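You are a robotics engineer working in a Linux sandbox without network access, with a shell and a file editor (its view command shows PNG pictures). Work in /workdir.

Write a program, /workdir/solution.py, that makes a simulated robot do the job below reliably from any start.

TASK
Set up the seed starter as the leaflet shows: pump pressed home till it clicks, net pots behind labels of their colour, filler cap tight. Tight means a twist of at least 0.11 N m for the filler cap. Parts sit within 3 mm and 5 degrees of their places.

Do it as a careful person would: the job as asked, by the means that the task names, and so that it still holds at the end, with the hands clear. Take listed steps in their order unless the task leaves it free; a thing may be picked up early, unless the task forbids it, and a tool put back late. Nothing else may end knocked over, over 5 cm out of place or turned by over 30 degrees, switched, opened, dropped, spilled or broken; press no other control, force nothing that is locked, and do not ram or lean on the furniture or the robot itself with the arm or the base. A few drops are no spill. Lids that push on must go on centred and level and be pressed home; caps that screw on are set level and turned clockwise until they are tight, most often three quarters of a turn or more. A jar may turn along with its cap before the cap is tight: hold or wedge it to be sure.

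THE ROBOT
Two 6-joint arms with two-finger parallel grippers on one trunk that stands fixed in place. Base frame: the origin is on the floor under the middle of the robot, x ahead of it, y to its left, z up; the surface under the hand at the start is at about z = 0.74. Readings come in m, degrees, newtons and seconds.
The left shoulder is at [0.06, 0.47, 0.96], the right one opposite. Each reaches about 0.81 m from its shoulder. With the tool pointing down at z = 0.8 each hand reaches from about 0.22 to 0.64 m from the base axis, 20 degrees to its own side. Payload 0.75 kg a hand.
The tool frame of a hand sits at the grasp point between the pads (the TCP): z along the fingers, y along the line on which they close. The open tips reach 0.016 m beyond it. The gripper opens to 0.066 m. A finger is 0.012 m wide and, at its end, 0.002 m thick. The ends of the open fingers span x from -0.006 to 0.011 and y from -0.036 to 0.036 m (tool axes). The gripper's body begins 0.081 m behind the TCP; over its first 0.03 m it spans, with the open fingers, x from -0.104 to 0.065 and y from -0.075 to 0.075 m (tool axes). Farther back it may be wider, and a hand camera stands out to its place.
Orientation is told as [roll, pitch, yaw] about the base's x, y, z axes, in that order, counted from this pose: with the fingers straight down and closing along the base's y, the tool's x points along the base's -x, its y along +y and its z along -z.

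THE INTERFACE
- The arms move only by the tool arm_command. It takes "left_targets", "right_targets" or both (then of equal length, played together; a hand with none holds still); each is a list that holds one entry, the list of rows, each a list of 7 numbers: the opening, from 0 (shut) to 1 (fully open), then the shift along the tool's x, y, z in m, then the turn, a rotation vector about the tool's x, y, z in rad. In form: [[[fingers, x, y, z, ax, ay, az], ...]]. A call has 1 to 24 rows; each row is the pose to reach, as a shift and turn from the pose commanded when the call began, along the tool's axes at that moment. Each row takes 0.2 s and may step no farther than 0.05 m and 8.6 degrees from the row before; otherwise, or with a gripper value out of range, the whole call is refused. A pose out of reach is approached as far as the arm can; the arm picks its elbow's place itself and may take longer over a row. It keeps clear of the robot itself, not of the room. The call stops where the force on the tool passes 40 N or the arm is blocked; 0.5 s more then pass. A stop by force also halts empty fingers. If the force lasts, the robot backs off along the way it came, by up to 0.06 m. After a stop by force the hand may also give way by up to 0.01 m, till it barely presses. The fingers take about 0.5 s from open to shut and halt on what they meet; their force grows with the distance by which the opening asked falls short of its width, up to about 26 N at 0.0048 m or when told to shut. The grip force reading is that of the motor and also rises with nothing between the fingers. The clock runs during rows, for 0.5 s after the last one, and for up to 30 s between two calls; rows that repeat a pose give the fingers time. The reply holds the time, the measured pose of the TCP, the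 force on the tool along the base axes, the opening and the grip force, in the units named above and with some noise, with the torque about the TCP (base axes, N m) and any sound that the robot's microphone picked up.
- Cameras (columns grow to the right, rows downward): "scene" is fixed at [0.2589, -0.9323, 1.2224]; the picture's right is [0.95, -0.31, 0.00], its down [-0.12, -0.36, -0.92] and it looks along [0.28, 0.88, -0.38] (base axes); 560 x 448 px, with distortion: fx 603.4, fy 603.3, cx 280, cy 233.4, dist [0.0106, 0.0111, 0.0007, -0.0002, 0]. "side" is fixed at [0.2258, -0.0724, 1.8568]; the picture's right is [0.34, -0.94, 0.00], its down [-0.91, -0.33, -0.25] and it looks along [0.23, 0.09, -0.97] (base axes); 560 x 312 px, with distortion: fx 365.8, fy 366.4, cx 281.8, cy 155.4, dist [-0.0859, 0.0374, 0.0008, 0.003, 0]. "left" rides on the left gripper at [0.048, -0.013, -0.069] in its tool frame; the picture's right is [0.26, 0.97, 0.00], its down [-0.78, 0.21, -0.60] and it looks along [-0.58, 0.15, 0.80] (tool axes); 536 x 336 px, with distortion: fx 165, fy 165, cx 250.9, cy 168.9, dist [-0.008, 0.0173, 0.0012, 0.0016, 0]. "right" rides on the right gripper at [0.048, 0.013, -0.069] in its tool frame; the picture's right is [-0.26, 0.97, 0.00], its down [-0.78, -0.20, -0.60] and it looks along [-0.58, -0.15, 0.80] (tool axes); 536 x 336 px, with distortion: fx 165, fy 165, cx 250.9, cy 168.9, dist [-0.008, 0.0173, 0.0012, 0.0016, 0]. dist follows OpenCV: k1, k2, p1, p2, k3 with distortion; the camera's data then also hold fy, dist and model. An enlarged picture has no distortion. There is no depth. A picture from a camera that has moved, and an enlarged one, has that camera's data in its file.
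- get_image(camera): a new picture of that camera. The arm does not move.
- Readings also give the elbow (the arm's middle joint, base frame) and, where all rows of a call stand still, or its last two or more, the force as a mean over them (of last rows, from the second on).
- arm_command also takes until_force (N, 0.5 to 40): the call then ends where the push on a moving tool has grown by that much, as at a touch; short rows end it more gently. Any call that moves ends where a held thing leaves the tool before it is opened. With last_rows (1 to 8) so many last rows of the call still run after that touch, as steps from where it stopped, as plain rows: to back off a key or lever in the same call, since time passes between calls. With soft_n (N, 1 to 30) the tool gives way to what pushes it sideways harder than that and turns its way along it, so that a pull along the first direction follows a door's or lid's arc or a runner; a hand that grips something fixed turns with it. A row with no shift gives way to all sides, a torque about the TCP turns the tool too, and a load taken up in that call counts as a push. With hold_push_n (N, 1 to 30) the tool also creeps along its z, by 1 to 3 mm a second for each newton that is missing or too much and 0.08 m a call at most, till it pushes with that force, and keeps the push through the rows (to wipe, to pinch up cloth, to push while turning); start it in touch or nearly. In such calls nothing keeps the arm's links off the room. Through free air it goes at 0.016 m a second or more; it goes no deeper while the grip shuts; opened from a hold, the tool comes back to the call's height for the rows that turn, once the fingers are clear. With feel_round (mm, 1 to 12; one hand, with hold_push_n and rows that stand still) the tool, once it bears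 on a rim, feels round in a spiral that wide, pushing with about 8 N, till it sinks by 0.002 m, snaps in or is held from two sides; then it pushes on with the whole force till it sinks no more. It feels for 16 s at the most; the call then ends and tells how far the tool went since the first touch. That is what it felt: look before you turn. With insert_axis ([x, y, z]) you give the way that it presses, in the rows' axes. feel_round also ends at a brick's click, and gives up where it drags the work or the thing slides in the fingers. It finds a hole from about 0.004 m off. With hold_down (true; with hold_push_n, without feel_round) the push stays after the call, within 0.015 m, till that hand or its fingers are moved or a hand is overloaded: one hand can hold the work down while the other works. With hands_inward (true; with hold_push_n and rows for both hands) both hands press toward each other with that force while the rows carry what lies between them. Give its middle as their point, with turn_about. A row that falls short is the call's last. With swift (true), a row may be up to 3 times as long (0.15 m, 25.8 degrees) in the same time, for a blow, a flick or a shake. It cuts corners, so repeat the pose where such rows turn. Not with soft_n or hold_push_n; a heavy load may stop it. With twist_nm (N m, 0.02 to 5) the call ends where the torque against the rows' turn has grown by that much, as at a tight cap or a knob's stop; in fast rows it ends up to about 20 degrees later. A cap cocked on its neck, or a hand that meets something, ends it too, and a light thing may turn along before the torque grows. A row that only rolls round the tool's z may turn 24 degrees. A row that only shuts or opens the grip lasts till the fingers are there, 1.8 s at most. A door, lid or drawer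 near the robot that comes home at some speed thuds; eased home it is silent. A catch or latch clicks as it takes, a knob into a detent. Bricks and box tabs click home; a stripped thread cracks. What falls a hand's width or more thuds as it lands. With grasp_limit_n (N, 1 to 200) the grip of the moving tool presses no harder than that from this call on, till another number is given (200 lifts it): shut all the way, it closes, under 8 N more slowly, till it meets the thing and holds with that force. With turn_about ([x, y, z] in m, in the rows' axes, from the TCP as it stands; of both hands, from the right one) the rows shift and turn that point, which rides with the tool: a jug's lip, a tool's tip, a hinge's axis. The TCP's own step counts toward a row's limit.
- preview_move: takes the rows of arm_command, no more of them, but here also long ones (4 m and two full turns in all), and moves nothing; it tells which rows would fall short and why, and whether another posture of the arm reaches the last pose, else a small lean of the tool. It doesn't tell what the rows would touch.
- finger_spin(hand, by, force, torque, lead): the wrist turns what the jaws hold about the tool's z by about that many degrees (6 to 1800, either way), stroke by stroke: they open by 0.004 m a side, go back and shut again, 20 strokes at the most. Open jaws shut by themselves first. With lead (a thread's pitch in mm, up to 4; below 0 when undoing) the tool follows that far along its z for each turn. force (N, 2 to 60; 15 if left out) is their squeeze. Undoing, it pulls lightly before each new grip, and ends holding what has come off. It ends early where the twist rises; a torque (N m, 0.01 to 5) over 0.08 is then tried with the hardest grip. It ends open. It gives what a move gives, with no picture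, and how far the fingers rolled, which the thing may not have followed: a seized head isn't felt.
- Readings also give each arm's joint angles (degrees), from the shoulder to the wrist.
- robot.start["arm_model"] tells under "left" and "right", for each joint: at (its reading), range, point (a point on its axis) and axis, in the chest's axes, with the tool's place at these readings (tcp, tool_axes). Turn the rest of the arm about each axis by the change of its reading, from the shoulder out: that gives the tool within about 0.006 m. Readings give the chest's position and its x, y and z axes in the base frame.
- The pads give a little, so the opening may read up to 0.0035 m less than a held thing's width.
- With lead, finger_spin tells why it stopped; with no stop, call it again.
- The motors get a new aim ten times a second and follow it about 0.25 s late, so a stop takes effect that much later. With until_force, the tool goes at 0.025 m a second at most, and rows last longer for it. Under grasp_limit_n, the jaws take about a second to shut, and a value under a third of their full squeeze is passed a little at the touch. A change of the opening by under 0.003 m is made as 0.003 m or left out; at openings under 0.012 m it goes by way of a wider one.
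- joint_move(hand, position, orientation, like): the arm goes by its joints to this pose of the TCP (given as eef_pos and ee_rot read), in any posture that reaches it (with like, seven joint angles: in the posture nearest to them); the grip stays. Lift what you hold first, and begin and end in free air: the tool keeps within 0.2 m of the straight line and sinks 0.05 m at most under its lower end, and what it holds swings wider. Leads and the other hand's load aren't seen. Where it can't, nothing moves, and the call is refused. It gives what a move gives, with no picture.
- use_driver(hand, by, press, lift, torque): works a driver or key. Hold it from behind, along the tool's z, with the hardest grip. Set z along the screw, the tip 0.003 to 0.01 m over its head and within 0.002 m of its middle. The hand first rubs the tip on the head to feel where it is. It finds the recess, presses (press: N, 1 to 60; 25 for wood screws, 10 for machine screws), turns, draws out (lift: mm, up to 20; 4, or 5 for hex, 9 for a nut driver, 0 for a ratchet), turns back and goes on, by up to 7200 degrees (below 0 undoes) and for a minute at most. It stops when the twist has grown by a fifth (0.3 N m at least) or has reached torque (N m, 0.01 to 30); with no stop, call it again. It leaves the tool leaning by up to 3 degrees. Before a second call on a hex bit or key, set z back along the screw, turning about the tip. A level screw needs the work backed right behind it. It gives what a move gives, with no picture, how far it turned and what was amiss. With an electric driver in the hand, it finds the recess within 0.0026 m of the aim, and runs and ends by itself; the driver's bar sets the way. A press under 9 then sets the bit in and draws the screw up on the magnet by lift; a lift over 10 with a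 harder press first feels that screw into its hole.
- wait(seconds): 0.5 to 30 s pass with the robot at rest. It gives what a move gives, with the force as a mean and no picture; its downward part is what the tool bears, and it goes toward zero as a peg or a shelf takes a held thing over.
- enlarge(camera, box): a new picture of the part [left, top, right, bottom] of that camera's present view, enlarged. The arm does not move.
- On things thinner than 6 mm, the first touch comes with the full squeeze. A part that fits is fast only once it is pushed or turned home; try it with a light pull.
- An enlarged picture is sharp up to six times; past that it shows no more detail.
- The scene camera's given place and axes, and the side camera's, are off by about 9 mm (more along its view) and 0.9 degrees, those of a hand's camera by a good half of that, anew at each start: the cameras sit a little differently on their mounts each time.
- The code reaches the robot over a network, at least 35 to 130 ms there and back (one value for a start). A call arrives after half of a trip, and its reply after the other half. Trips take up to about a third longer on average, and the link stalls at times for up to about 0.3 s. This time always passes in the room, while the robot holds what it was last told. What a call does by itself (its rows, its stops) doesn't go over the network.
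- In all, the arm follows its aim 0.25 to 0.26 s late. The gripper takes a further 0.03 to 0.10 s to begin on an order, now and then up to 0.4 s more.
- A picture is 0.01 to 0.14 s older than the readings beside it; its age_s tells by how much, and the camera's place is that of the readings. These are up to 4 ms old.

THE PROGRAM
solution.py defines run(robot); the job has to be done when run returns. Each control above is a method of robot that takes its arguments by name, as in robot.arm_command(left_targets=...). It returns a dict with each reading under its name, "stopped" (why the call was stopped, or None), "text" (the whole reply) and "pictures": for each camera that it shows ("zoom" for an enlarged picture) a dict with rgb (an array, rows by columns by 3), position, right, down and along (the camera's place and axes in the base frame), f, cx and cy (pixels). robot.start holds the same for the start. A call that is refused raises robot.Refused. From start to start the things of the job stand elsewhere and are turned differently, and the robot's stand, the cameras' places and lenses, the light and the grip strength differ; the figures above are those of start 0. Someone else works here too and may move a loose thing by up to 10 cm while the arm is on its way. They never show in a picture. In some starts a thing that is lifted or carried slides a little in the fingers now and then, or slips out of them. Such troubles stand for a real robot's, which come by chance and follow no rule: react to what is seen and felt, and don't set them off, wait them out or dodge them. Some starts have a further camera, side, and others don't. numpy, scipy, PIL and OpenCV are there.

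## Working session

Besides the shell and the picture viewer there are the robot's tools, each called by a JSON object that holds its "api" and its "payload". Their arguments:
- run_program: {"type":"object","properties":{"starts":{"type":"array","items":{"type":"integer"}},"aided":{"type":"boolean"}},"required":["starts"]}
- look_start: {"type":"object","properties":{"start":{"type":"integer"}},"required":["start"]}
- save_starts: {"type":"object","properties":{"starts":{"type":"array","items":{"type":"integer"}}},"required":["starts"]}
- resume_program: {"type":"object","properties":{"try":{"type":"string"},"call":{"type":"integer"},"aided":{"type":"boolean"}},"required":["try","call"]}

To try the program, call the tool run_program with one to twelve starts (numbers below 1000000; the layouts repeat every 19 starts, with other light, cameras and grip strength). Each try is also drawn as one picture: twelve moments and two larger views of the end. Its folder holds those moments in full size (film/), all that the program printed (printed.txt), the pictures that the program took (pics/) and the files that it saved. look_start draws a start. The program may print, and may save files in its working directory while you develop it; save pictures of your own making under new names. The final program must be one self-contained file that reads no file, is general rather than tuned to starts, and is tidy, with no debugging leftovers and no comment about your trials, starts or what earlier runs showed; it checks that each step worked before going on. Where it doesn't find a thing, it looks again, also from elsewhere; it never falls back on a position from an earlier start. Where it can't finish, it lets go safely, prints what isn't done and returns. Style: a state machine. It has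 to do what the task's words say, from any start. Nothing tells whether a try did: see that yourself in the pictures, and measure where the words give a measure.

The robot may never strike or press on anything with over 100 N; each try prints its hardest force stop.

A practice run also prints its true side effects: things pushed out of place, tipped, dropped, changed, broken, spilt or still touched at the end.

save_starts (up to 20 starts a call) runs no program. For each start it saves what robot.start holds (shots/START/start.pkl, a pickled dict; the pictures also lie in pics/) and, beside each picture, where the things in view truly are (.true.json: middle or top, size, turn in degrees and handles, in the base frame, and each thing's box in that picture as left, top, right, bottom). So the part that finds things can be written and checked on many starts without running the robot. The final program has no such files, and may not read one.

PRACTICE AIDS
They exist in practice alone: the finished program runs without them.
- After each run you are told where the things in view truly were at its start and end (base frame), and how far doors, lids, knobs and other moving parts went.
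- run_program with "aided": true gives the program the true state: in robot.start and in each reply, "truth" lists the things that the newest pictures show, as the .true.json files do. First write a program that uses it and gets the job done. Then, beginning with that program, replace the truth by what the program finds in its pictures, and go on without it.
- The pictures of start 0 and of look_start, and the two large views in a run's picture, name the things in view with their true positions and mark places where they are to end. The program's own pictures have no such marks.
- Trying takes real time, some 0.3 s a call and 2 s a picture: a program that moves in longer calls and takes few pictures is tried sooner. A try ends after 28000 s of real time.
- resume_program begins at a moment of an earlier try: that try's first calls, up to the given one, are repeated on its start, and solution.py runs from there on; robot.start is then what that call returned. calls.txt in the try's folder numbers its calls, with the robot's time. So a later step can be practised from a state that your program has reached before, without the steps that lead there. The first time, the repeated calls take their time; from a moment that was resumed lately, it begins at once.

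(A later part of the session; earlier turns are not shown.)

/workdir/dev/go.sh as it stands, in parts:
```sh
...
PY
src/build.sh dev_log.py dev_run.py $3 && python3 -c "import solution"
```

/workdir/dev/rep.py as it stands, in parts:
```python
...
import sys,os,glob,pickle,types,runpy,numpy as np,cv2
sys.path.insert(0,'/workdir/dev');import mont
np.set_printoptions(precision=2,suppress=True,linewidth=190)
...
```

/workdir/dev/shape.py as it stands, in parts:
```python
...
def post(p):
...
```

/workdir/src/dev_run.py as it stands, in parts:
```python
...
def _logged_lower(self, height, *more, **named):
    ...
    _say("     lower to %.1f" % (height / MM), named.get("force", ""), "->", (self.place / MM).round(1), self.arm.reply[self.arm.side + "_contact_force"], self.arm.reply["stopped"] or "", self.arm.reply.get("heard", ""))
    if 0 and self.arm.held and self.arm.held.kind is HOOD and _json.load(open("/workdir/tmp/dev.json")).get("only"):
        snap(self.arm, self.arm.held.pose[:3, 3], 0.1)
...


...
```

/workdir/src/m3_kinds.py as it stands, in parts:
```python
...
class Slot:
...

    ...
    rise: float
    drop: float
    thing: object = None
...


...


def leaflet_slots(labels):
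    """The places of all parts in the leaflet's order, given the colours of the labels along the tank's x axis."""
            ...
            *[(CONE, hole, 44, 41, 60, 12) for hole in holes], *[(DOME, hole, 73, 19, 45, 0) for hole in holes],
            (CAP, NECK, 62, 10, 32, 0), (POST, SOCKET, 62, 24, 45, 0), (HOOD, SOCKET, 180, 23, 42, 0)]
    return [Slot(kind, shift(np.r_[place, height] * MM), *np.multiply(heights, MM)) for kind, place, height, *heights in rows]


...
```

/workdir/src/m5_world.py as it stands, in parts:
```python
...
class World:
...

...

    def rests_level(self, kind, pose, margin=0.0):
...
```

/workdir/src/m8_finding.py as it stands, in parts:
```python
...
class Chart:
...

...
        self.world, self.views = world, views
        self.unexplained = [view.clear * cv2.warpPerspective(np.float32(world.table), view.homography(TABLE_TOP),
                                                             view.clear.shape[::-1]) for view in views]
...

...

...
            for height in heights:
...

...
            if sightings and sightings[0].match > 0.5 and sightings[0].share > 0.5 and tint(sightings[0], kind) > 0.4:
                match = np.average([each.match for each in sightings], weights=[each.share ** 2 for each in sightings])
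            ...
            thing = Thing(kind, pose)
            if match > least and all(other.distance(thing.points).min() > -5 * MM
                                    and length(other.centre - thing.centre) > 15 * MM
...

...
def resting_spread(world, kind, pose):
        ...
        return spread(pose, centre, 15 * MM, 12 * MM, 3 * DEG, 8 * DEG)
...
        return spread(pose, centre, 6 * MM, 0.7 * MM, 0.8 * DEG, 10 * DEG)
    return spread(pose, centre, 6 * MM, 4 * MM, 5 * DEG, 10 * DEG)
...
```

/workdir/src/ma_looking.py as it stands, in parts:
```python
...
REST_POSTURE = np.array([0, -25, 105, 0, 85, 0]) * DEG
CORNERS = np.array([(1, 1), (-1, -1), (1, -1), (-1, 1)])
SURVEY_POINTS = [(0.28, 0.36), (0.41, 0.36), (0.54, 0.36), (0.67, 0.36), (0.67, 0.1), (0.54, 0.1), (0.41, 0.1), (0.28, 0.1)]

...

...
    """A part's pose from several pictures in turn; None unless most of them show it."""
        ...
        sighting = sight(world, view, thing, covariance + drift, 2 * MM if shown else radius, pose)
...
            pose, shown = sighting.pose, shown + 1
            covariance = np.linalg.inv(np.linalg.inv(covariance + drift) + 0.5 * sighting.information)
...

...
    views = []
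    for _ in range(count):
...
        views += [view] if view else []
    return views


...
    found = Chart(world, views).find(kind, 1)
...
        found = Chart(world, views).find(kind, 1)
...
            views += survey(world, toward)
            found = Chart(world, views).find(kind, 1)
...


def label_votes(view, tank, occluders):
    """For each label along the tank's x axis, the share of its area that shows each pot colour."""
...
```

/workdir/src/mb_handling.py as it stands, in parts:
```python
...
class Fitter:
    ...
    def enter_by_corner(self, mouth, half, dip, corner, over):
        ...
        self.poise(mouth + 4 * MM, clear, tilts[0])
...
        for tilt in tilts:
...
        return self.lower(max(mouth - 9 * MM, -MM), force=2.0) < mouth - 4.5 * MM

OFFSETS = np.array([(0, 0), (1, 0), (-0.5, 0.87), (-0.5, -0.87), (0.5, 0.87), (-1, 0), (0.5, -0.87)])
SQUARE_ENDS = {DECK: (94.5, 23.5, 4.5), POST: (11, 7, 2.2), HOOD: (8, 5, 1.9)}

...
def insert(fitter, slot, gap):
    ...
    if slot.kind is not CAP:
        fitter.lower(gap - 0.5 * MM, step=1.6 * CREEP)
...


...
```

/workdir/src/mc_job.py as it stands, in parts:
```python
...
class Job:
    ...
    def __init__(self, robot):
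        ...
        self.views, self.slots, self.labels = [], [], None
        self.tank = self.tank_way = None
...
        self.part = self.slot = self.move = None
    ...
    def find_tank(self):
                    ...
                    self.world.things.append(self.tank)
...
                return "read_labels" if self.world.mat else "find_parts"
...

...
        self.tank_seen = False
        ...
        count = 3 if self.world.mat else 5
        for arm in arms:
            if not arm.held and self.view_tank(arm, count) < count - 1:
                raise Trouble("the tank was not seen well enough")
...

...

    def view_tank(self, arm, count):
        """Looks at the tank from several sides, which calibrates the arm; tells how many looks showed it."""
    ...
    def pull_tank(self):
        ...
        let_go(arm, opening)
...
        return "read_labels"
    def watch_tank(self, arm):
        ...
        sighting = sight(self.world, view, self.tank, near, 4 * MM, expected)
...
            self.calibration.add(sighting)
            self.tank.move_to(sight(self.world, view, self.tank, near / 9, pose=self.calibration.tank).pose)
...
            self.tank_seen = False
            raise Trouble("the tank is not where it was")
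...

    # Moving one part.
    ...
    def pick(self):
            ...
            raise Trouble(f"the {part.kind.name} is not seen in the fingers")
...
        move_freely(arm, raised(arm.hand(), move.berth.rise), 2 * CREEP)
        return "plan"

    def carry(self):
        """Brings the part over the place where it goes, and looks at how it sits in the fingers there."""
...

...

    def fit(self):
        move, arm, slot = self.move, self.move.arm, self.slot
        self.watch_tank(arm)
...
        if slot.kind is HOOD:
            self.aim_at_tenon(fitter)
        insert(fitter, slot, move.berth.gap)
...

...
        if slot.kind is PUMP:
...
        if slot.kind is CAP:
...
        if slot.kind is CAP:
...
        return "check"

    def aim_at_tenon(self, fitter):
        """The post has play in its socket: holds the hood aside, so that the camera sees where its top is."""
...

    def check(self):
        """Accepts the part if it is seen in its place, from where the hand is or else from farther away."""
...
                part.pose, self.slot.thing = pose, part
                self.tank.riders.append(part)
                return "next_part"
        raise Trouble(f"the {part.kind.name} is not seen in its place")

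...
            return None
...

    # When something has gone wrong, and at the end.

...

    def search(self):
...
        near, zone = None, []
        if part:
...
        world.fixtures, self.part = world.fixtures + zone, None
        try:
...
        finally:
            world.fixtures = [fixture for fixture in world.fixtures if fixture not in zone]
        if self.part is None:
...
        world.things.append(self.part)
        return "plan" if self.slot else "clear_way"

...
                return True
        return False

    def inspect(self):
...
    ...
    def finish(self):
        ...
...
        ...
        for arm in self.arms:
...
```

```bash
cd /workdir; for s in 19 26 28; do grep -A3 TROUBLE runs/020_start$s/trace.txt | grep -v "sight" | head; sed -n '/fit lamp post/,$p' runs/020_start$s/trace.txt | grep -v "tank m0.[89]\| plan \|next_part" | cut -c1-150 | head -60; done
```

```text
  TROUBLE carry: the right arm was stopped on its way: stopped in row 4 (right hand): the held thing left the tool; the commanded pose is now the measured one
#115 t184 recover deck 
#118 t188 search deck 
#126 t203 clear_way deck 
--
  TROUBLE check: the lamp hood is not seen in its place
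     TRUE lamp hood [  0.  -2. 189.] yaw 0 tilt 4 | believed [ -2.8   4.  191.8]
#297 t469 recover lamp hood 
#297 t469 search lamp hood 
  TROUBLE search: the lamp hood was not found
#221 t367 fit lamp post 
     lower to 20.8 1.0 -> [-2.4 -1.9 23.7] [0.8, -0.2, 0.7]  
     lower to 19.8 2.0 -> [ 0.6  0.5 23.4] [1.6, 4.8, -0.7]  
     lower to 19.8 2.0 -> [ 0.7  1.  21. ] [3.1, 6.0, 0.4]  
     lower to 19.8 2.0 -> [ 1.3  1.  20. ] [-1.1, 1.3, -1.8]  
     lower to 15.0 2.0 -> [ 0.4  0.4 15.9] [1.7, -0.2, 1.1]  
     lower to -0.5  -> [0.4 0.2 1.3] [0.6, -0.5, 1.1]  
#237 t390 check lamp post 
     sight #239 lamp post m0.65 s0.78 t0.99 [ 0.1  0.8 -1.6] [-0.7  0.4  1.1]
     TRUE lamp post [  0.2  44.  133. ] yaw 0 tilt 0 | believed [ -0.8  44.1 131.4]
#239 t391 pick lamp hood right lean 9 w22 cost 1.3
     sight #243 lamp hood m0.78 s0.54 t1.00 [-0.1  0.6  1. ] [ 0.2  0.2 -0.1]
     sight #251 lamp hood m0.67 s0.36 t1.00 [-0.3 -0.7 -0.1] [-0.5 -0.3 -0.1]
     grasp True [-0.6 -0.1  0.5] [-0.4 -0.4  0.2] w 21.8
#252 t411 carry lamp hood right lean 9 w22 cost 0.9
     sight #257 lamp hood m0.72 s0.37 t1.00 [-0.1 -0.1 -0.3] [-0.3  0.3  0.6]
     sight #257 lamp hood m0.68 s0.37 t1.00 [-0.  -0.  -0.1] [-0.3  0.1  0.2]
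     sight #257 lamp hood m0.65 s0.28 t1.00 [-0.1 -0.   0.2] [ 0.4 -0.1 -0.4]
     grasp True [-0.1  0.2  0.3] [-0.3  0.2 -0.3] w 21.8
#257 t420 fit lamp hood 
     sight #261 lamp post m0.86 s0.79 t1.00 [ 0.1 -0.5 -0.1] [ 0.5 -0.2 -1.2]
     lower to 21.3 1.0 -> [ 1.6  2.  23.7] [2.1, 2.3, 0.4]  
          [([0.356, -0.006, 0.873], -91.0, 0, [0.802, 0.944]), ([0.319, -0.008, 0.961], -92.0, 11, [0.931, 0.991])]
     lower to 20.3 2.0 -> [-3.4 -5.3 22.2] [-1.6, -3.4, -0.5]  
          [([0.354, -0.004, 0.873], -91.0, 3, [0.802, 0.945]), ([0.312, -0.003, 0.96], -91.0, 11, [0.93, 0.99])]
     lower to 20.3 2.0 -> [-4.7 -4.9 21.3] [2.8, 5.1, -0.4]  
          [([0.354, -0.004, 0.873], -91.0, 3, [0.802, 0.945]), ([0.311, -0.001, 0.956], -91.0, 6, [0.935, 0.977])]
     lower to 20.3 2.0 -> [-4.5 -5.2 18.9] [4.5, 4.6, -1.2]  
          [([0.354, -0.004, 0.873], -91.0, 3, [0.802, 0.945]), ([0.31, -0.001, 0.95], -91.0, 0, [0.938, 0.962])]
     lower to 15.0 2.0 -> [-1.3 -0.3 15.4] [3.2, 5.4, -0.1]  
          [([0.356, -0.005, 0.873], -91.0, 1, [0.802, 0.944]), ([0.314, -0.004, 0.946], -91.0, 0, [0.934, 0.958])]
     lower to -0.5  -> [-1.5  0.9  0.5] [-0.2, -1.8, 4.0]  
          [([0.356, -0.005, 0.873], -91.0, 1, [0.802, 0.944]), ([0.315, -0.003, 0.932], -91.0, 0, [0.919, 0.944])]
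#288 t452 check lamp hood 
     sight #290 lamp hood m0.76 s0.54 t1.00 [-3.9 -0.1 -1.6] [ 0.9 -4.3  0.2]
     sight #293 lamp hood m0.76 s0.54 t1.00 [-3.9 -0.1 -1.6] [ 0.9 -4.3  0.2]
     sight #293 lamp hood m0.76 s0.63 t1.00 [ 0.   0.2 -0. ] [ 0.3 -0.1 -0.2]
     sight #297 lamp hood m0.76 s0.54 t1.00 [-3.9 -0.1 -1.6] [ 0.9 -4.3  0.2]
     sight #297 lamp hood m0.76 s0.63 t1.00 [ 0.   0.2 -0. ] [ 0.3 -0.1 -0.2]
     sight #297 lamp hood m0.87 s0.75 t1.00 [-0.5  0.1 -0.2] [ 0.1 -0.1  0. ]
  TROUBLE check: the lamp hood is not seen in its place
     TRUE lamp hood [  0.  -2. 189.] yaw 0 tilt 4 | believed [ -2.8   4.  191.8]
#297 t469 recover lamp hood 
#297 t469 search lamp hood 
  TROUBLE search: the lamp hood was not found
#422 t644 recover  
#422 t644 search  
  TROUBLE search: the lamp hood was not found
#526 t775 recover  
#526 t775 search  
  TROUBLE search: the lamp hood was not found
#630 t905 recover  
#630 t905 search  
  TROUBLE search: the lamp hood was not found
#734 t1035 recover  
#734 t1035 search  
  TROUBLE search: the lamp hood was not found
#838 t1165 recover  
#838 t1165 search  
  TROUBLE search: the lamp hood was not found
  TROUBLE check: the lamp hood is not seen in its place
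     TRUE lamp hood [ -0.2  -1.  189. ] yaw 0 tilt 4 | believed [  2.7   1.1 193.1]
#258 t384 recover lamp hood 
#258 t384 search lamp hood 
  TROUBLE search: the lamp hood was not found
#386 t561 recover  
#386 t561 search  
  TROUBLE search: the lamp hood was not found
#492 t692 recover  
#492 t692 search  
#168 t277 fit lamp post 
     lower to 20.8 1.0 -> [-1.1 -1.2 23. ] [-0.8, 1.7, 2.2]  
     lower to 19.8 2.0 -> [ 0.5 -0.3 22.3] [0.5, -5.6, 0.1]  
     lower to 19.8 2.0 -> [ 1.   0.2 20.2] [2.6, 1.9, -2.9]  
     lower to 19.8 2.0 -> [ 1.1  0.7 18.9] [0.6, -1.6, -1.5]  
     lower to 15.0 2.0 -> [ 1.3 -0.4 17.3] [-1.3, 0.1, 1.2]  
     lower to -0.5  -> [ 1.2 -0.4  1.4] [0.1, 0.4, 2.3]  
#183 t296 check lamp post 
     sight #185 lamp post m0.81 s0.84 t1.00 [ 1.   0.  -0.6] [-0.   0.3 -0.1]
     TRUE lamp post [ -0.   44.6 133. ] yaw -180 tilt 0 | believed [ -0.1  43.  132.4]
#185 t298 pick lamp hood right lean 20 w22 cost 2.7
     sight #189 lamp hood m0.83 s0.76 t0.99 [-0.7 -1.7 -1. ] [ 0.1  0.2 -0.1]
     sight #194 lamp hood m0.78 s0.41 t1.00 [-0.2  0.5  0.1] [ 0.2  0.3 -0.4]
     grasp True [ 0.2  0.  -0.1] [0.3 0.4 0.3] w 21.8
#195 t313 carry lamp hood right lean 20 w22 cost 0.9
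     sight #200 lamp hood m0.74 s0.41 t0.99 [ 0.  -0.1 -0. ] [-0.   0.2 -0.1]
     sight #200 lamp hood m0.72 s0.41 t0.99 [-0.  0.  0.] [0.1 0.  0.1]
     sight #200 lamp hood m0.64 s0.29 t0.98 [ 0.   0.3 -0.2] [0.1 0.  0.2]
     grasp True [ 0.  -0.1  0.1] [-0.3 -0.2 -0.1] w 21.8
#200 t321 fit lamp hood 
     sight #204 lamp post m0.83 s0.83 t1.00 [-0.3 -0.  -0.1] [-0.  -0.1  0.2]
     lower to 21.3 1.0 -> [ 2.9  1.9 25.2] [-1.6, -0.2, 4.3]  
          [([0.264, -0.015, 0.873], -81.0, 0, [0.802, 0.944]), ([0.299, -0.004, 0.962], 98.0, 12, [0.932, 0.993])]
     lower to 20.3 2.0 -> [ 0.8 -1.9 25.2] [0.4, 3.3, 5.4]  
          [([0.265, -0.016, 0.873], -81.0, 2, [0.802, 0.945]), ([0.303, -0.006, 0.963], 98.0, 12, [0.932, 0.994])]
     lower to 20.3 2.0 -> [-0.2 -2.  25.7] [-0.4, 0.6, 6.9]  
          [([0.265, -0.016, 0.873], -81.0, 2, [0.802, 0.945]), ([0.305, -0.008, 0.96], 99.0, 7, [0.938, 0.981])]
     lower to 20.3 2.0 -> [-1.4 -2.  26. ] [-2.4, -1.5, 5.5]  
          [([0.266, -0.017, 0.873], -81.0, 3, [0.802, 0.945]), ([0.307, -0.01, 0.957], 99.0, 1, [0.944, 0.97])]
     lower to 15.0 2.0 -> [ 3.5 -2.2 26.2] [0.7, 0.2, 12.6]  
          [([0.265, -0.014, 0.873], -81.0, 2, [0.802, 0.945]), ([0.306, -0.005, 0.957], 99.0, 2, [0.942, 0.972])]
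     lower to 21.3 1.0 -> [-1.5 -1.6 24.9] [-0.8, -0.2, 3.9]  
          [([0.263, -0.014, 0.873], -81.0, 1, [0.802, 0.944]), ([0.308, -0.01, 0.948], 99.0, 11, [0.918, 0.978])]
     lower to 20.3 2.0 -> [ 2.3  0.7 25.7] [2.9, 0.2, 6.6]  
          [([0.261, -0.013, 0.873], -81.0, 2, [0.802, 0.945]), ([0.305, -0.007, 0.949], 98.0, 11, [0.918, 0.979])]
     lower to 20.3 2.0 -> [ 3.7  4.6 18.5] [2.6, 3.6, -0.5]  
          [([0.261, -0.014, 0.873], -81.0, 2, [0.802, 0.945]), ([0.3, -0.006, 0.945], 99.0, 5, [0.925, 0.965])]
     lower to 20.3 2.0 -> [ 2.9  4.9 16. ] [2.0, 2.7, -1.6]  
          [([0.261, -0.014, 0.873], -81.0, 3, [0.802, 0.945]), ([0.299, -0.006, 0.946], 99.0, 1, [0.934, 0.959])]
     lower to 15.0 2.0 -> [ 0.3  0.1 13. ] [1.9, 4.8, -0.9]  
          [([0.263, -0.015, 0.873], -81.0, 1, [0.802, 0.944]), ([0.304, -0.007, 0.944], 99.0, 1, [0.931, 0.956])]
     lower to -0.5  -> [ 2.6 -0.3  2. ] [0.7, 1.9, 6.7]  
          [([0.263, -0.014, 0.873], -81.0, 1, [0.802, 0.945]), ([0.304, -0.005, 0.932], 99.0, 0, [0.92, 0.944])]
#248 t366 check lamp hood 
     sight #250 lamp hood m0.81 s0.65 t1.00 [ 4.8  0.3 -0.9] [ 0.1  4.4 -0.1]
     sight #254 lamp hood m0.81 s0.65 t1.00 [ 4.8  0.3 -0.9] [ 0.1  4.4 -0.1]
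     sight #254 lamp hood m0.86 s0.67 t1.00 [ 0.1 -0.3 -0.4] [0.2 0.1 0.2]
     sight #258 lamp hood m0.81 s0.65 t1.00 [ 4.8  0.3 -0.9] [ 0.1  4.4 -0.1]
     sight #258 lamp hood m0.86 s0.67 t1.00 [ 0.1 -0.3 -0.4] [0.2 0.1 0.2]
     sight #258 lamp hood m0.90 s0.65 t1.00 [-0.3  0.1 -0.1] [-0.1 -0.  -0.1]
  TROUBLE check: the lamp hood is not seen in its place
     TRUE lamp hood [ -0.2  -1.  189. ] yaw 0 tilt 4 | believed [  2.7   1.1 193.1]
#258 t384 recover lamp hood 
#258 t384 search lamp hood 
  TROUBLE search: the lamp hood was not found
#386 t561 recover  
#386 t561 search  
  TROUBLE search: the lamp hood was not found
#492 t692 recover  
#492 t692 search  
  TROUBLE pick: the dome is not where it was
#126 t196 recover dome 
#126 t196 search dome 
#133 t206 clear_way dome 
--
  TROUBLE check: the lamp hood is not seen in its place
     TRUE lamp hood [  0.1  -2.  189. ] yaw 0 tilt 4 | believed [ -0.4   4.2 191.8]
#257 t388 recover lamp hood 
#257 t388 search lamp hood 
  TROUBLE search: the lamp hood was not found
#185 t299 fit lamp post 
     lower to 20.8 1.0 -> [-1.2 -3.7 24. ] [0.1, -0.6, 3.1]  
     lower to 19.8 2.0 -> [ 0.8  0.8 23.9] [-3.0, 0.6, 1.5]  
     lower to 19.8 2.0 -> [ 2.4  3.3 24.1] [2.6, 5.9, 1.1]  
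     lower to 19.8 2.0 -> [ 1.7  2.9 22.6] [-0.9, 0.9, 4.0]  
     lower to 15.0 2.0 -> [ 0.4  0.6 15. ] [0.3, 0.2, 1.1]  
     lower to -0.5  -> [0.4 0.8 1.5] [0.4, 0.9, 2.0]  
#201 t320 check lamp post 
     sight #203 lamp post m0.80 s0.82 t1.00 [ 1.1  0.5 -0.8] [ 0.5  0.1 -0.1]
     TRUE lamp post [ -0.5  44.  133. ] yaw 0 tilt 0 | believed [ -0.5  45.1 132.2]
#203 t321 pick lamp hood right lean 9 w22 cost 2.0
     sight #206 lamp hood m0.90 s0.78 t1.00 [ 0.5 -0.3  0.2] [ 0.4  0.3 -0.1]
     sight #213 lamp hood m0.88 s0.47 t1.00 [-0.7 -0.5 -0.8] [-0.3 -0.1 -0.2]
     grasp True [0.6 0.1 1.2] [0.3 0.1 0.2] w 21.8
#214 t335 carry lamp hood right lean 10 w22 cost 1.3
     sight #219 lamp hood m0.78 s0.48 t1.00 [-0.   0.5  0.1] [ 0.5  0.1 -0.5]
     sight #219 lamp hood m0.74 s0.46 t1.00 [-0.   0.3 -0.1] [ 0.4  0.2 -0.5]
     sight #219 lamp hood m0.70 s0.30 t1.00 [-0.2 -0.1 -0.2] [0.1 0.  0.1]
     grasp True [-0.1 -0.3  0.4] [0.2 1.  0.9] w 21.8
#219 t342 fit lamp hood 
     sight #223 lamp post m0.71 s0.93 t1.00 [-0.2 -0.3  0.1] [ 0.1 -0.1  0.3]
     lower to 21.3 1.0 -> [ 0.3  1.9 24.4] [2.1, 3.5, -0.3]  
          [([0.356, -0.005, 0.873], -92.0, 0, [0.802, 0.944]), ([0.319, -0.007, 0.962], -91.0, 11, [0.933, 0.991])]
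     lower to 20.3 2.0 -> [-2.8 -2.6 24.3] [-0.2, -1.7, 3.8]  
          [([0.354, -0.003, 0.873], -92.0, 2, [0.802, 0.945]), ([0.315, -0.004, 0.962], -90.0, 11, [0.933, 0.991])]
     lower to 20.3 2.0 -> [-3.5 -2.8 24.5] [3.5, 4.2, 1.7]  
          [([0.354, -0.003, 0.873], -92.0, 2, [0.802, 0.945]), ([0.311, -0.001, 0.959], -90.0, 5, [0.939, 0.979])]
     lower to 20.3 2.0 -> [-3.9 -4.3 19.9] [-2.0, -2.7, -1.5]  
          [([0.354, -0.003, 0.873], -92.0, 2, [0.802, 0.945]), ([0.31, -0.001, 0.951], -90.0, 1, [0.937, 0.964])]
     lower to 15.0 2.0 -> [-0.3 -0.  14.5] [2.6, 6.0, -0.7]  
          [([0.356, -0.005, 0.873], -92.0, 0, [0.802, 0.944]), ([0.315, -0.005, 0.945], -90.0, 1, [0.932, 0.959])]
     lower to -0.5  -> [-0.8  0.6  1.3] [0.8, 0.9, 1.0]  
          [([0.356, -0.005, 0.873], -91.0, 0, [0.802, 0.944]), ([0.315, -0.004, 0.932], -90.0, 1, [0.918, 0.945])]
#247 t368 check lamp hood 
     sight #249 lamp hood m0.84 s0.71 t1.00 [-3.7 -0.4 -0.9] [-0.5 -4.   0.1]
     sight #253 lamp hood m0.84 s0.71 t1.00 [-3.7 -0.4 -0.9] [-0.5 -4.   0.1]
     sight #253 lamp hood m0.89 s0.80 t1.00 [ 0.   0.3 -0.4] [ 0.4  0.1 -0. ]
     sight #257 lamp hood m0.84 s0.71 t1.00 [-3.7 -0.4 -0.9] [-0.5 -4.   0.1]
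     sight #257 lamp hood m0.89 s0.80 t1.00 [ 0.   0.3 -0.4] [ 0.4  0.1 -0. ]
     sight #257 lamp hood m0.89 s0.73 t1.00 [-0.2 -0.3 -0.2] [ 0.2 -0.4  0.1]
  TROUBLE check: the lamp hood is not seen in its place
     TRUE lamp hood [  0.1  -2.  189. ] yaw 0 tilt 4 | believed [ -0.4   4.2 191.8]
#257 t388 recover lamp hood 
#257 t388 search lamp hood 
  TROUBLE search: the lamp hood was not found
#384 t553 recover  
#384 t553 search  
  TROUBLE search: the lamp hood was not found
#488 t673 recover  
#488 t673 search  
  TROUBLE search: the lamp hood was not found
#592 t791 recover  
#592 t791 search  
  TROUBLE search: the lamp hood was not found
#696 t910 recover  
#696 t910 search  
  TROUBLE search: the lamp hood was not found
#800 t1028 recover  
#800 t1028 search  
  TROUBLE search: the lamp hood was not found
```

```bash
cd /workdir
cat > dev/ed.py <<'EOF'
def edit(path,*pairs):
    p='/workdir/src/'+path;s=open(p).read()
    for a,b in pairs:
        assert s.count(a)>=1,(path,a[:70]);s=s.replace(a,b)
    open(p,'w').write(s)
def between(path,start,end,new):
    p='/workdir/src/'+path;s=open(p).read();a=s.index(start);b=s.index(end,a+1) if end else len(s)
    open(p,'w').write(s[:a]+new+s[b:])
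EOF
python3 - <<'EOF'
import sys;sys.path.insert(0,'/workdir/dev');from ed import *
edit('m3_kinds.py',("(HOOD, SOCKET, 179, 24, 42, 0)","(HOOD, SOCKET, 180, 23, 42, 0)"),
 ('''    drop: float
    thing: object = None
''','''    drop: float
    thing: object = None
    secured: bool = False
'''),
 ('''def leaflet_slots(''','''# The hood's weight takes up the play of the post in its socket and its own on the post.
HOOD_DROOP = shift([0, -3.8 * MM, 0]) @ about(X, 4 * DEG)


def leaflet_slots('''))
edit('m5_world.py',('''    def ground(self, points):
        """The height of the mat or table under points."""
        return np.where(self.over_mat(points) > 0, MAT_TOP, TABLE_TOP) if self.mat else MAT_TOP + 0 * points[..., Z]
''','''    def ground(self, points, bearers=()):
        """The height of the mat or table under points, or of some upright things that stand there."""
        height = np.where(self.over_mat(points) > 0, MAT_TOP, TABLE_TOP) if self.mat else MAT_TOP + 0 * points[..., Z]
        for bearer in bearers:
            local = apply(inverse(bearer.pose), points) * [1, 1, 0]
            for solid in bearer.solids:
                under = block_distance(solid, local + solid[Z] * UP) < 0
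                height = np.where(under, np.maximum(height, bearer.pose[Z, 3] + solid[Z] + solid[5]), height)
        return height
'''))
edit('m8_finding.py',('''    if world.rests_level(kind, pose):
        return spread(pose, centre, 6 * MM, 0.7 * MM''','''    if world.rests_level(kind, pose) and apply(pose, kind.points)[:, Z].min() < MAT_TOP + 4 * MM:
        return spread(pose, centre, 6 * MM, 0.7 * MM'''),
('''    def __init__(self, world, views):
        self.world, self.views = world, views
''','''    def __init__(self, world, views, but=()):
        self.world, self.views = world, views
'''),("self.explain(world.things)","self.explain([thing for thing in world.things if thing not in but])"),
('''    def find(self, kind, count):
        """Up to that many parts of a kind that are not yet known, the surest first."""
        candidates = []
        for poses in self.guesses(kind, 2 * count + 3):
            sightings = self.confirm(kind, poses)
''','''    def guesses_on(self, kind, bearers):
        """For places all over the first of the bearers, the poses in which a part might rest on them."""
        for place in apply(bearers[0].pose, grid(np.arange(-110, 111, 22), np.arange(-55, 56, 22), [0.0]) * MM):
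            heights = np.unique(self.world.ground(place + grid(*[[-0.008, 0.008]] * 2, [0.0]), bearers).round(3))
            for height in heights:
                yield [planar(*place[:2], height, yaw) @ rest for rest in kind.rests for yaw in kind.yaws(rest)]

    def find(self, kind, count, bearers=()):
        """Up to that many parts of a kind that are not yet known, the surest first; on the bearers, if any are given."""
        candidates, least = [], 0.62 if bearers else 0.45
        for poses in self.guesses_on(kind, bearers) if bearers else self.guesses(kind, 2 * count + 3):
            sightings = self.confirm(kind, poses, 13 * MM if bearers else 9 * MM)
'''),("if match > 0.45 and all(","if match > least and all("))
between('ma_looking.py','def hunt(','def label_votes','''def look_around(world, point, count, field):
    """Pictures of a point from several sides."""
    views = []
    for _ in range(count):
        view = look_at(world, nearest_arm(world, point), point, [0.9 * field + 0.06, 1.1 * field + 0.08], field, views, weight=3.0)
        views += [view] if view else []
    return views


def hunt(world, kind, near, tank):
    """Looks for a part that is not among the known ones: about a point, on the tank, then all over the table."""
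    views = [] if near is None else look_around(world, np.r_[near[:2], MAT_TOP], 2, 0.28)
    found = Chart(world, views).find(kind, 1)
    if not found and near is not None:
        for aside in 0.07 * CORNERS:
            views += look_around(world, np.r_[near[:2] + aside, MAT_TOP], 1, 0.28)
        found = Chart(world, views).find(kind, 1)
    for toward in UP, unit(UP - [0.5, 0, 0]):
        if not found:
            views += survey(world, toward)
            found = Chart(world, views).find(kind, 1)
        if not found:
            bearers = [tank, *tank.riders]
            found = Chart(world, look_around(world, tank.centre, 4, 0.22), bearers).find(kind, 1, bearers)
    return found[0] if found else None


''')
edit('ma_looking.py',("SURVEY_POINTS =","CORNERS = np.array([(1, 1), (-1, -1), (1, -1), (-1, 1)])\nSURVEY_POINTS ="))
edit('mb_handling.py',("CORNERS = np.array([(1, 1), (-1, -1), (1, -1), (-1, 1)])\n",""),
('''        self.lower(mouth - dip - MM, clear, tilts[0], force=1.0)
        for tilt in tilts:
            height = self.lower(mouth - dip - 2 * MM, -0.5 * clear, tilt, force=2.0, sideways=-(1.0 if over else 1.5) * np.sign(clear), step=MM)
''','''        corner_height = self.lower(mouth - dip - MM, clear, tilts[0], force=1.0) - dip
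        for tilt in tilts:
            self.lower(min(corner_height, mouth - dip + MM) - 2 * MM, -clear * (2.0 if over else 0.5), tilt, 1.5,
                       -np.sign(clear) * (1.0 if over else 1.5), step=MM)
'''),("HOOD: (8, 5, 1.7)","HOOD: (8, 5, 1.9)"),
('''        fitter.lower(gap - 0.5 * MM, step=1.6 * CREEP)
''','''        fitter.lower(gap - 0.5 * MM, step=1.6 * CREEP)
    if slot.kind in SQUARE_ENDS and not gap:
        fitter.lower(-MM, force=12.0)
'''))
between('mc_job.py','    def fit(self):','    def aim_at_tenon','''    def fitter(self):
        """Moves the held part about its seat, turned as the plan has it."""
        twin = about(Z, yaw_of(inverse(self.move.berth.pose) @ self.move.pose))
        return Fitter(self.world, self.move.arm, self.seat() @ twin)

    def fit(self):
        move, arm, slot = self.move, self.move.arm, self.slot
        self.watch_tank(arm)
        fitter, arm.sounds = self.fitter(), ""
        if slot.kind is HOOD:
            self.aim_at_tenon(fitter)
        insert(fitter, slot, move.berth.gap)
        return "secure"

    def secure(self):
        """Presses the pump home or screws the cap tight, and lets go of whichever part it is."""
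        arm, slot = self.move.arm, self.slot
        if slot.kind is PUMP:
            press_home(self.fitter())
        if slot.kind is CAP:
            screw_on(self.fitter())
        slot.secured = True
        let_go(arm, self.move.berth.opening(arm.grasp))
        if slot.kind is CAP:
            self.tank_came_to(self.tank.pose, [arm])
        return "check"

''')
between('mc_job.py','    def check(self):','    # When something','''    def check(self):
        """Accepts the part if it is seen in its place, from where the hand is or else from farther away."""
        part, arm = self.part, self.move.arm
        views = [close_up(arm, part)] if length(arm.hand()[:3, 3] - part.centre) < 0.15 else []
        for more in (0, 2):
            views += look_around(self.world, apply(self.seat(), part.kind.mesh.centre), more, 0.1 + part.kind.mesh.radius)
            pose = self.seen_in_place(self.slot, part, views)
            if pose is not None:
                part.pose, self.slot.thing = pose, part
                self.tank.riders.append(part)
                return "next_part"
        raise Trouble(f"the {part.kind.name} is not seen in its place")

    def seen_in_place(self, slot, part, views):
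        """The part's pose if the views show it in its place, well within what the task allows; else None."""
        kind, home = part.kind, self.tank.pose @ slot.pose @ (HOOD_DROOP if part.kind is HOOD else np.eye(4))
        centre = apply(home, kind.mesh.centre)
        pose = sight_in_all(self.world, views, part, home, spread(home, centre, 2.5 * MM, 3 * MM, 3 * DEG, 3 * DEG), 5 * MM)
        if pose is None:
            return None
        turn = motion_of(inverse(home) @ pose)[3:] * [1, 1, bool(kind.symmetry)]
        return pose if length(apply(pose, kind.mesh.centre) - centre) < 2.7 * MM and length(turn) < 4.5 * DEG else None

''')
between('mc_job.py','    def search(self):',None,'''    def search(self):
        """Finds the current part anew: at its seat if it was near there, or wherever it has gone."""
        world, part, kind = self.world, self.part, self.part.kind if self.part else self.slot.kind
        if part and self.slot and length((part.centre - self.seat()[:3, 3])[:2]) < 60 * MM and self.found_at_seat():
            home = self.slot.secured or kind not in (PUMP, CAP)
            views = look_around(world, part.centre, 2, 0.1 + kind.mesh.radius)
            return "check" if home and self.seen_in_place(self.slot, part, views) is not None else "plan"
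        near, zone = None, []
        if part:
            world.things.remove(part)
            near, height = part.centre, 2 * kind.mesh.centre[Z] / MM
            zone = [Obstacle([rod(120, 0, 10 + height)], shift([*near[:2], TABLE_TOP]))]
        world.fixtures, self.part = world.fixtures + zone, None
        try:
            self.part = hunt(world, kind, near, self.tank)
        finally:
            world.fixtures = [fixture for fixture in world.fixtures if fixture not in zone]
        if self.part is None:
            print(f"search: the {kind.name} was not found")
            return "finish" if self.slot else "clear_way"
        world.things.append(self.part)
        return "plan" if self.slot else "clear_way"

    def found_at_seat(self):
        """Tells whether the part is seen in, on or just beside its seat, and takes note of its pose."""
        part, seat = self.part, self.seat()
        views = look_around(self.world, apply(seat, part.kind.mesh.centre), 3, 0.1 + part.kind.mesh.radius)
        for start in seat, part.pose, raised(seat, self.slot.mouth):
            loose = spread(start, apply(start, part.kind.mesh.centre), 7 * MM, 7 * MM, 10 * DEG, 10 * DEG)
            pose = sight_in_all(self.world, views, part, start, loose, 12 * MM, 0.6)
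            if pose is not None:
                part.pose = pose
                return True
        return False

    def inspect(self):
        """A last look at what can still be seen, in case a later step has upset it."""
        views = look_around(self.world, self.tank.centre + 50 * MM * UP, 4, 0.22)
        for slot in self.slots:
            part, exact = slot.thing, spread(slot.thing.pose, slot.thing.centre, MM, MM, DEG, DEG)
            clear = [view for view in views if sight(self.world, view, part, exact).share > 0.55]
            if slot.kind in (DECK, DOME, CAP, HOOD) and len(clear) > 1 and not any(
                    self.seen_in_place(slot, part, [view]) is not None for view in clear):
                self.tank.riders.remove(part)
                self.slot, self.part, slot.thing = slot, part, None
                raise Trouble(f"the {part.kind.name} is no longer in its place")
        return "finish"

    def finish(self):
        """Puts down what is still held, takes the hands clear and tells what is left undone."""
        undone = [slot.kind.name for slot in self.slots if slot.thing is None] if self.slots else ["any part"]
        print("Not fitted: " + ", ".join(undone) if undone else "The seed starter is set up.")
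        for arm in self.arms:
            withdraw(self.world, arm)
            if arm.held:
                self.part, self.slot = arm.held, None
                self.move = plan_move(self.world, self.part, [Berth(self.part.pose)] + free_berths(self.world, self.part, toll=0.0))
                self.world.travel(arm, arm.solve(raised(self.move.pose, self.move.berth.rise) @ arm.grasp.pose))
                self.put_down()
            self.world.travel(arm, REST_POSTURE)
        return "done"


def run(robot):
    job = Job(robot)
    while job.state != "done":
        job.step()
''')
edit('ma_looking.py',("def sight_in_all(world, views, thing, pose, covariance, radius):","def sight_in_all(world, views, thing, pose, covariance, radius, least=0.5):"),
 ("        if credible(sighting, thing.kind):\n            pose, shown","        if credible(sighting, thing.kind) and sighting.match > least:\n            pose, shown"))
edit('mc_job.py',('''    def tank_came_to(self, pose, first_arm):
        """Takes note that the tank stands about there now, and measures it with both arms."""''','''    def tank_came_to(self, pose, arms):
        """Takes note that the tank stands about there now, and measures it with these arms."""'''),
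 ("for arm in sorted(self.arms, key=lambda arm: arm is not first_arm):","for arm in arms:"),
 ("self.tank_came_to(best.pose, view.arm)","self.tank_came_to(best.pose, self.first(view.arm))"),
 ("self.tank_came_to(self.tank.pose, arm)","self.tank_came_to(self.tank.pose, self.first(arm))"),
 ('''    def view_tank(self''','''    def first(self, arm):
        return sorted(self.arms, key=lambda other: other is not arm)

    def view_tank(self'''),
 ('''        self.tank_seen = True

''','''        self.tank_seen = self.tank_just_seen = True

'''),("self.tank, self.tank_way, self.tank_seen = None, None, False","self.tank = self.tank_way = None\n        self.tank_seen = self.tank_just_seen = False"),
 ('''        if sighting.match < 0.62 or length(apply(sighting.pose, TANK.points) - apply(expected, TANK.points)).max() > 3 * MM:
            self.tank_seen = False
            raise Trouble("the tank is not where it was")
        self.calibration.add(sighting)
        self.tank.move_to(sight(self.world, view, self.tank, near / 9, pose=self.calibration.tank).pose)
''','''        moved = length(apply(sighting.pose, TANK.points) - apply(expected, TANK.points)).max()
        if sighting.match > 0.62 and moved < 3 * MM:
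            self.calibration.add(sighting)
            self.tank.move_to(sight(self.world, view, self.tank, near / 9, pose=self.calibration.tank).pose)
        elif not (self.tank_just_seen and sighting.match > 0.4):
            self.tank_seen = False
            raise Trouble("the tank is not where it was")
        self.tank_just_seen = False
'''),
 ('''        move_freely(arm, raised(arm.hand(), move.berth.rise), 2 * CREEP)
        return "plan"
''','''        if self.slot and part.kind in (PUMP, CAP) and move.grip.fits:
            place = inverse(self.seat()) @ part.pose
            if length(place[:2, 3]) < 2.5 * MM and place[Z, 3] < 7.5 * MM and lean_of(place) < 6 * DEG:
                self.move = Move(arm, arm.grasp, Berth(self.seat(), play=3 * MM), inverse(arm.hold @ inverse(arm.hand())), 0.0)
                self.move.pose, arm.sounds = part.pose, ""
                return "secure"
        move_freely(arm, raised(arm.hand(), move.berth.rise), 2 * CREEP)
        return "plan"
'''))
edit('mc_job.py',('''                self.move = Move(arm, arm.grasp, Berth(self.seat(), play=3 * MM), inverse(arm.hold @ inverse(arm.hand())), 0.0)
                self.move.pose, arm.sounds = part.pose, ""
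''','''                self.move = Move(arm, arm.grasp, Berth(self.seat(), play=3 * MM), part.pose, 0.0)
'''))
edit('dev_run.py',('''    if self.arm.held and self.arm.held.kind is HOOD and _json''','''    if 0 and self.arm.held and self.arm.held.kind is HOOD and _json'''))
EOF
cat > dev/sum.py <<'EOF'
"""sum.py RUNPREFIX : short summary of traces"""
import sys,glob,re
for d in sorted(glob.glob(f'/workdir/runs/{sys.argv[1]}_*'),key=lambda d:int(d.split('start')[1])):
    L=open(d+'/trace.txt').read().split('\n');st=int(d.split('start')[1]);heads=[l for l in L if l.startswith('#')]
    print(f'== {st} (L{st%19})',heads[-1][:30],'picks',sum(' pick ' in l for l in heads))
    last=''
    for i,l in enumerate(L):
        if l.startswith('#'): last=l.split()[0]
        if 'TROUBLE' in l and 'is set up' not in l: print('  ',last,l[10:130].replace('; the commanded pose is now the measured one',''))
        if re.match(r'\w*Error',l): print('     ',L[i-3].strip()[:90],l[:100])
EOF
dev/go.sh '' '' && cd dev && OMP_NUM_THREADS=1 python3 -c "
import sys;sys.path.insert(0,'/workdir/src');import core" && (python3 -m pyflakes ../solution.py 2>&1 | head)
```

```text
{"resume": "", "stop": [], "only": []}
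python3.13: No module named pyflakes
```

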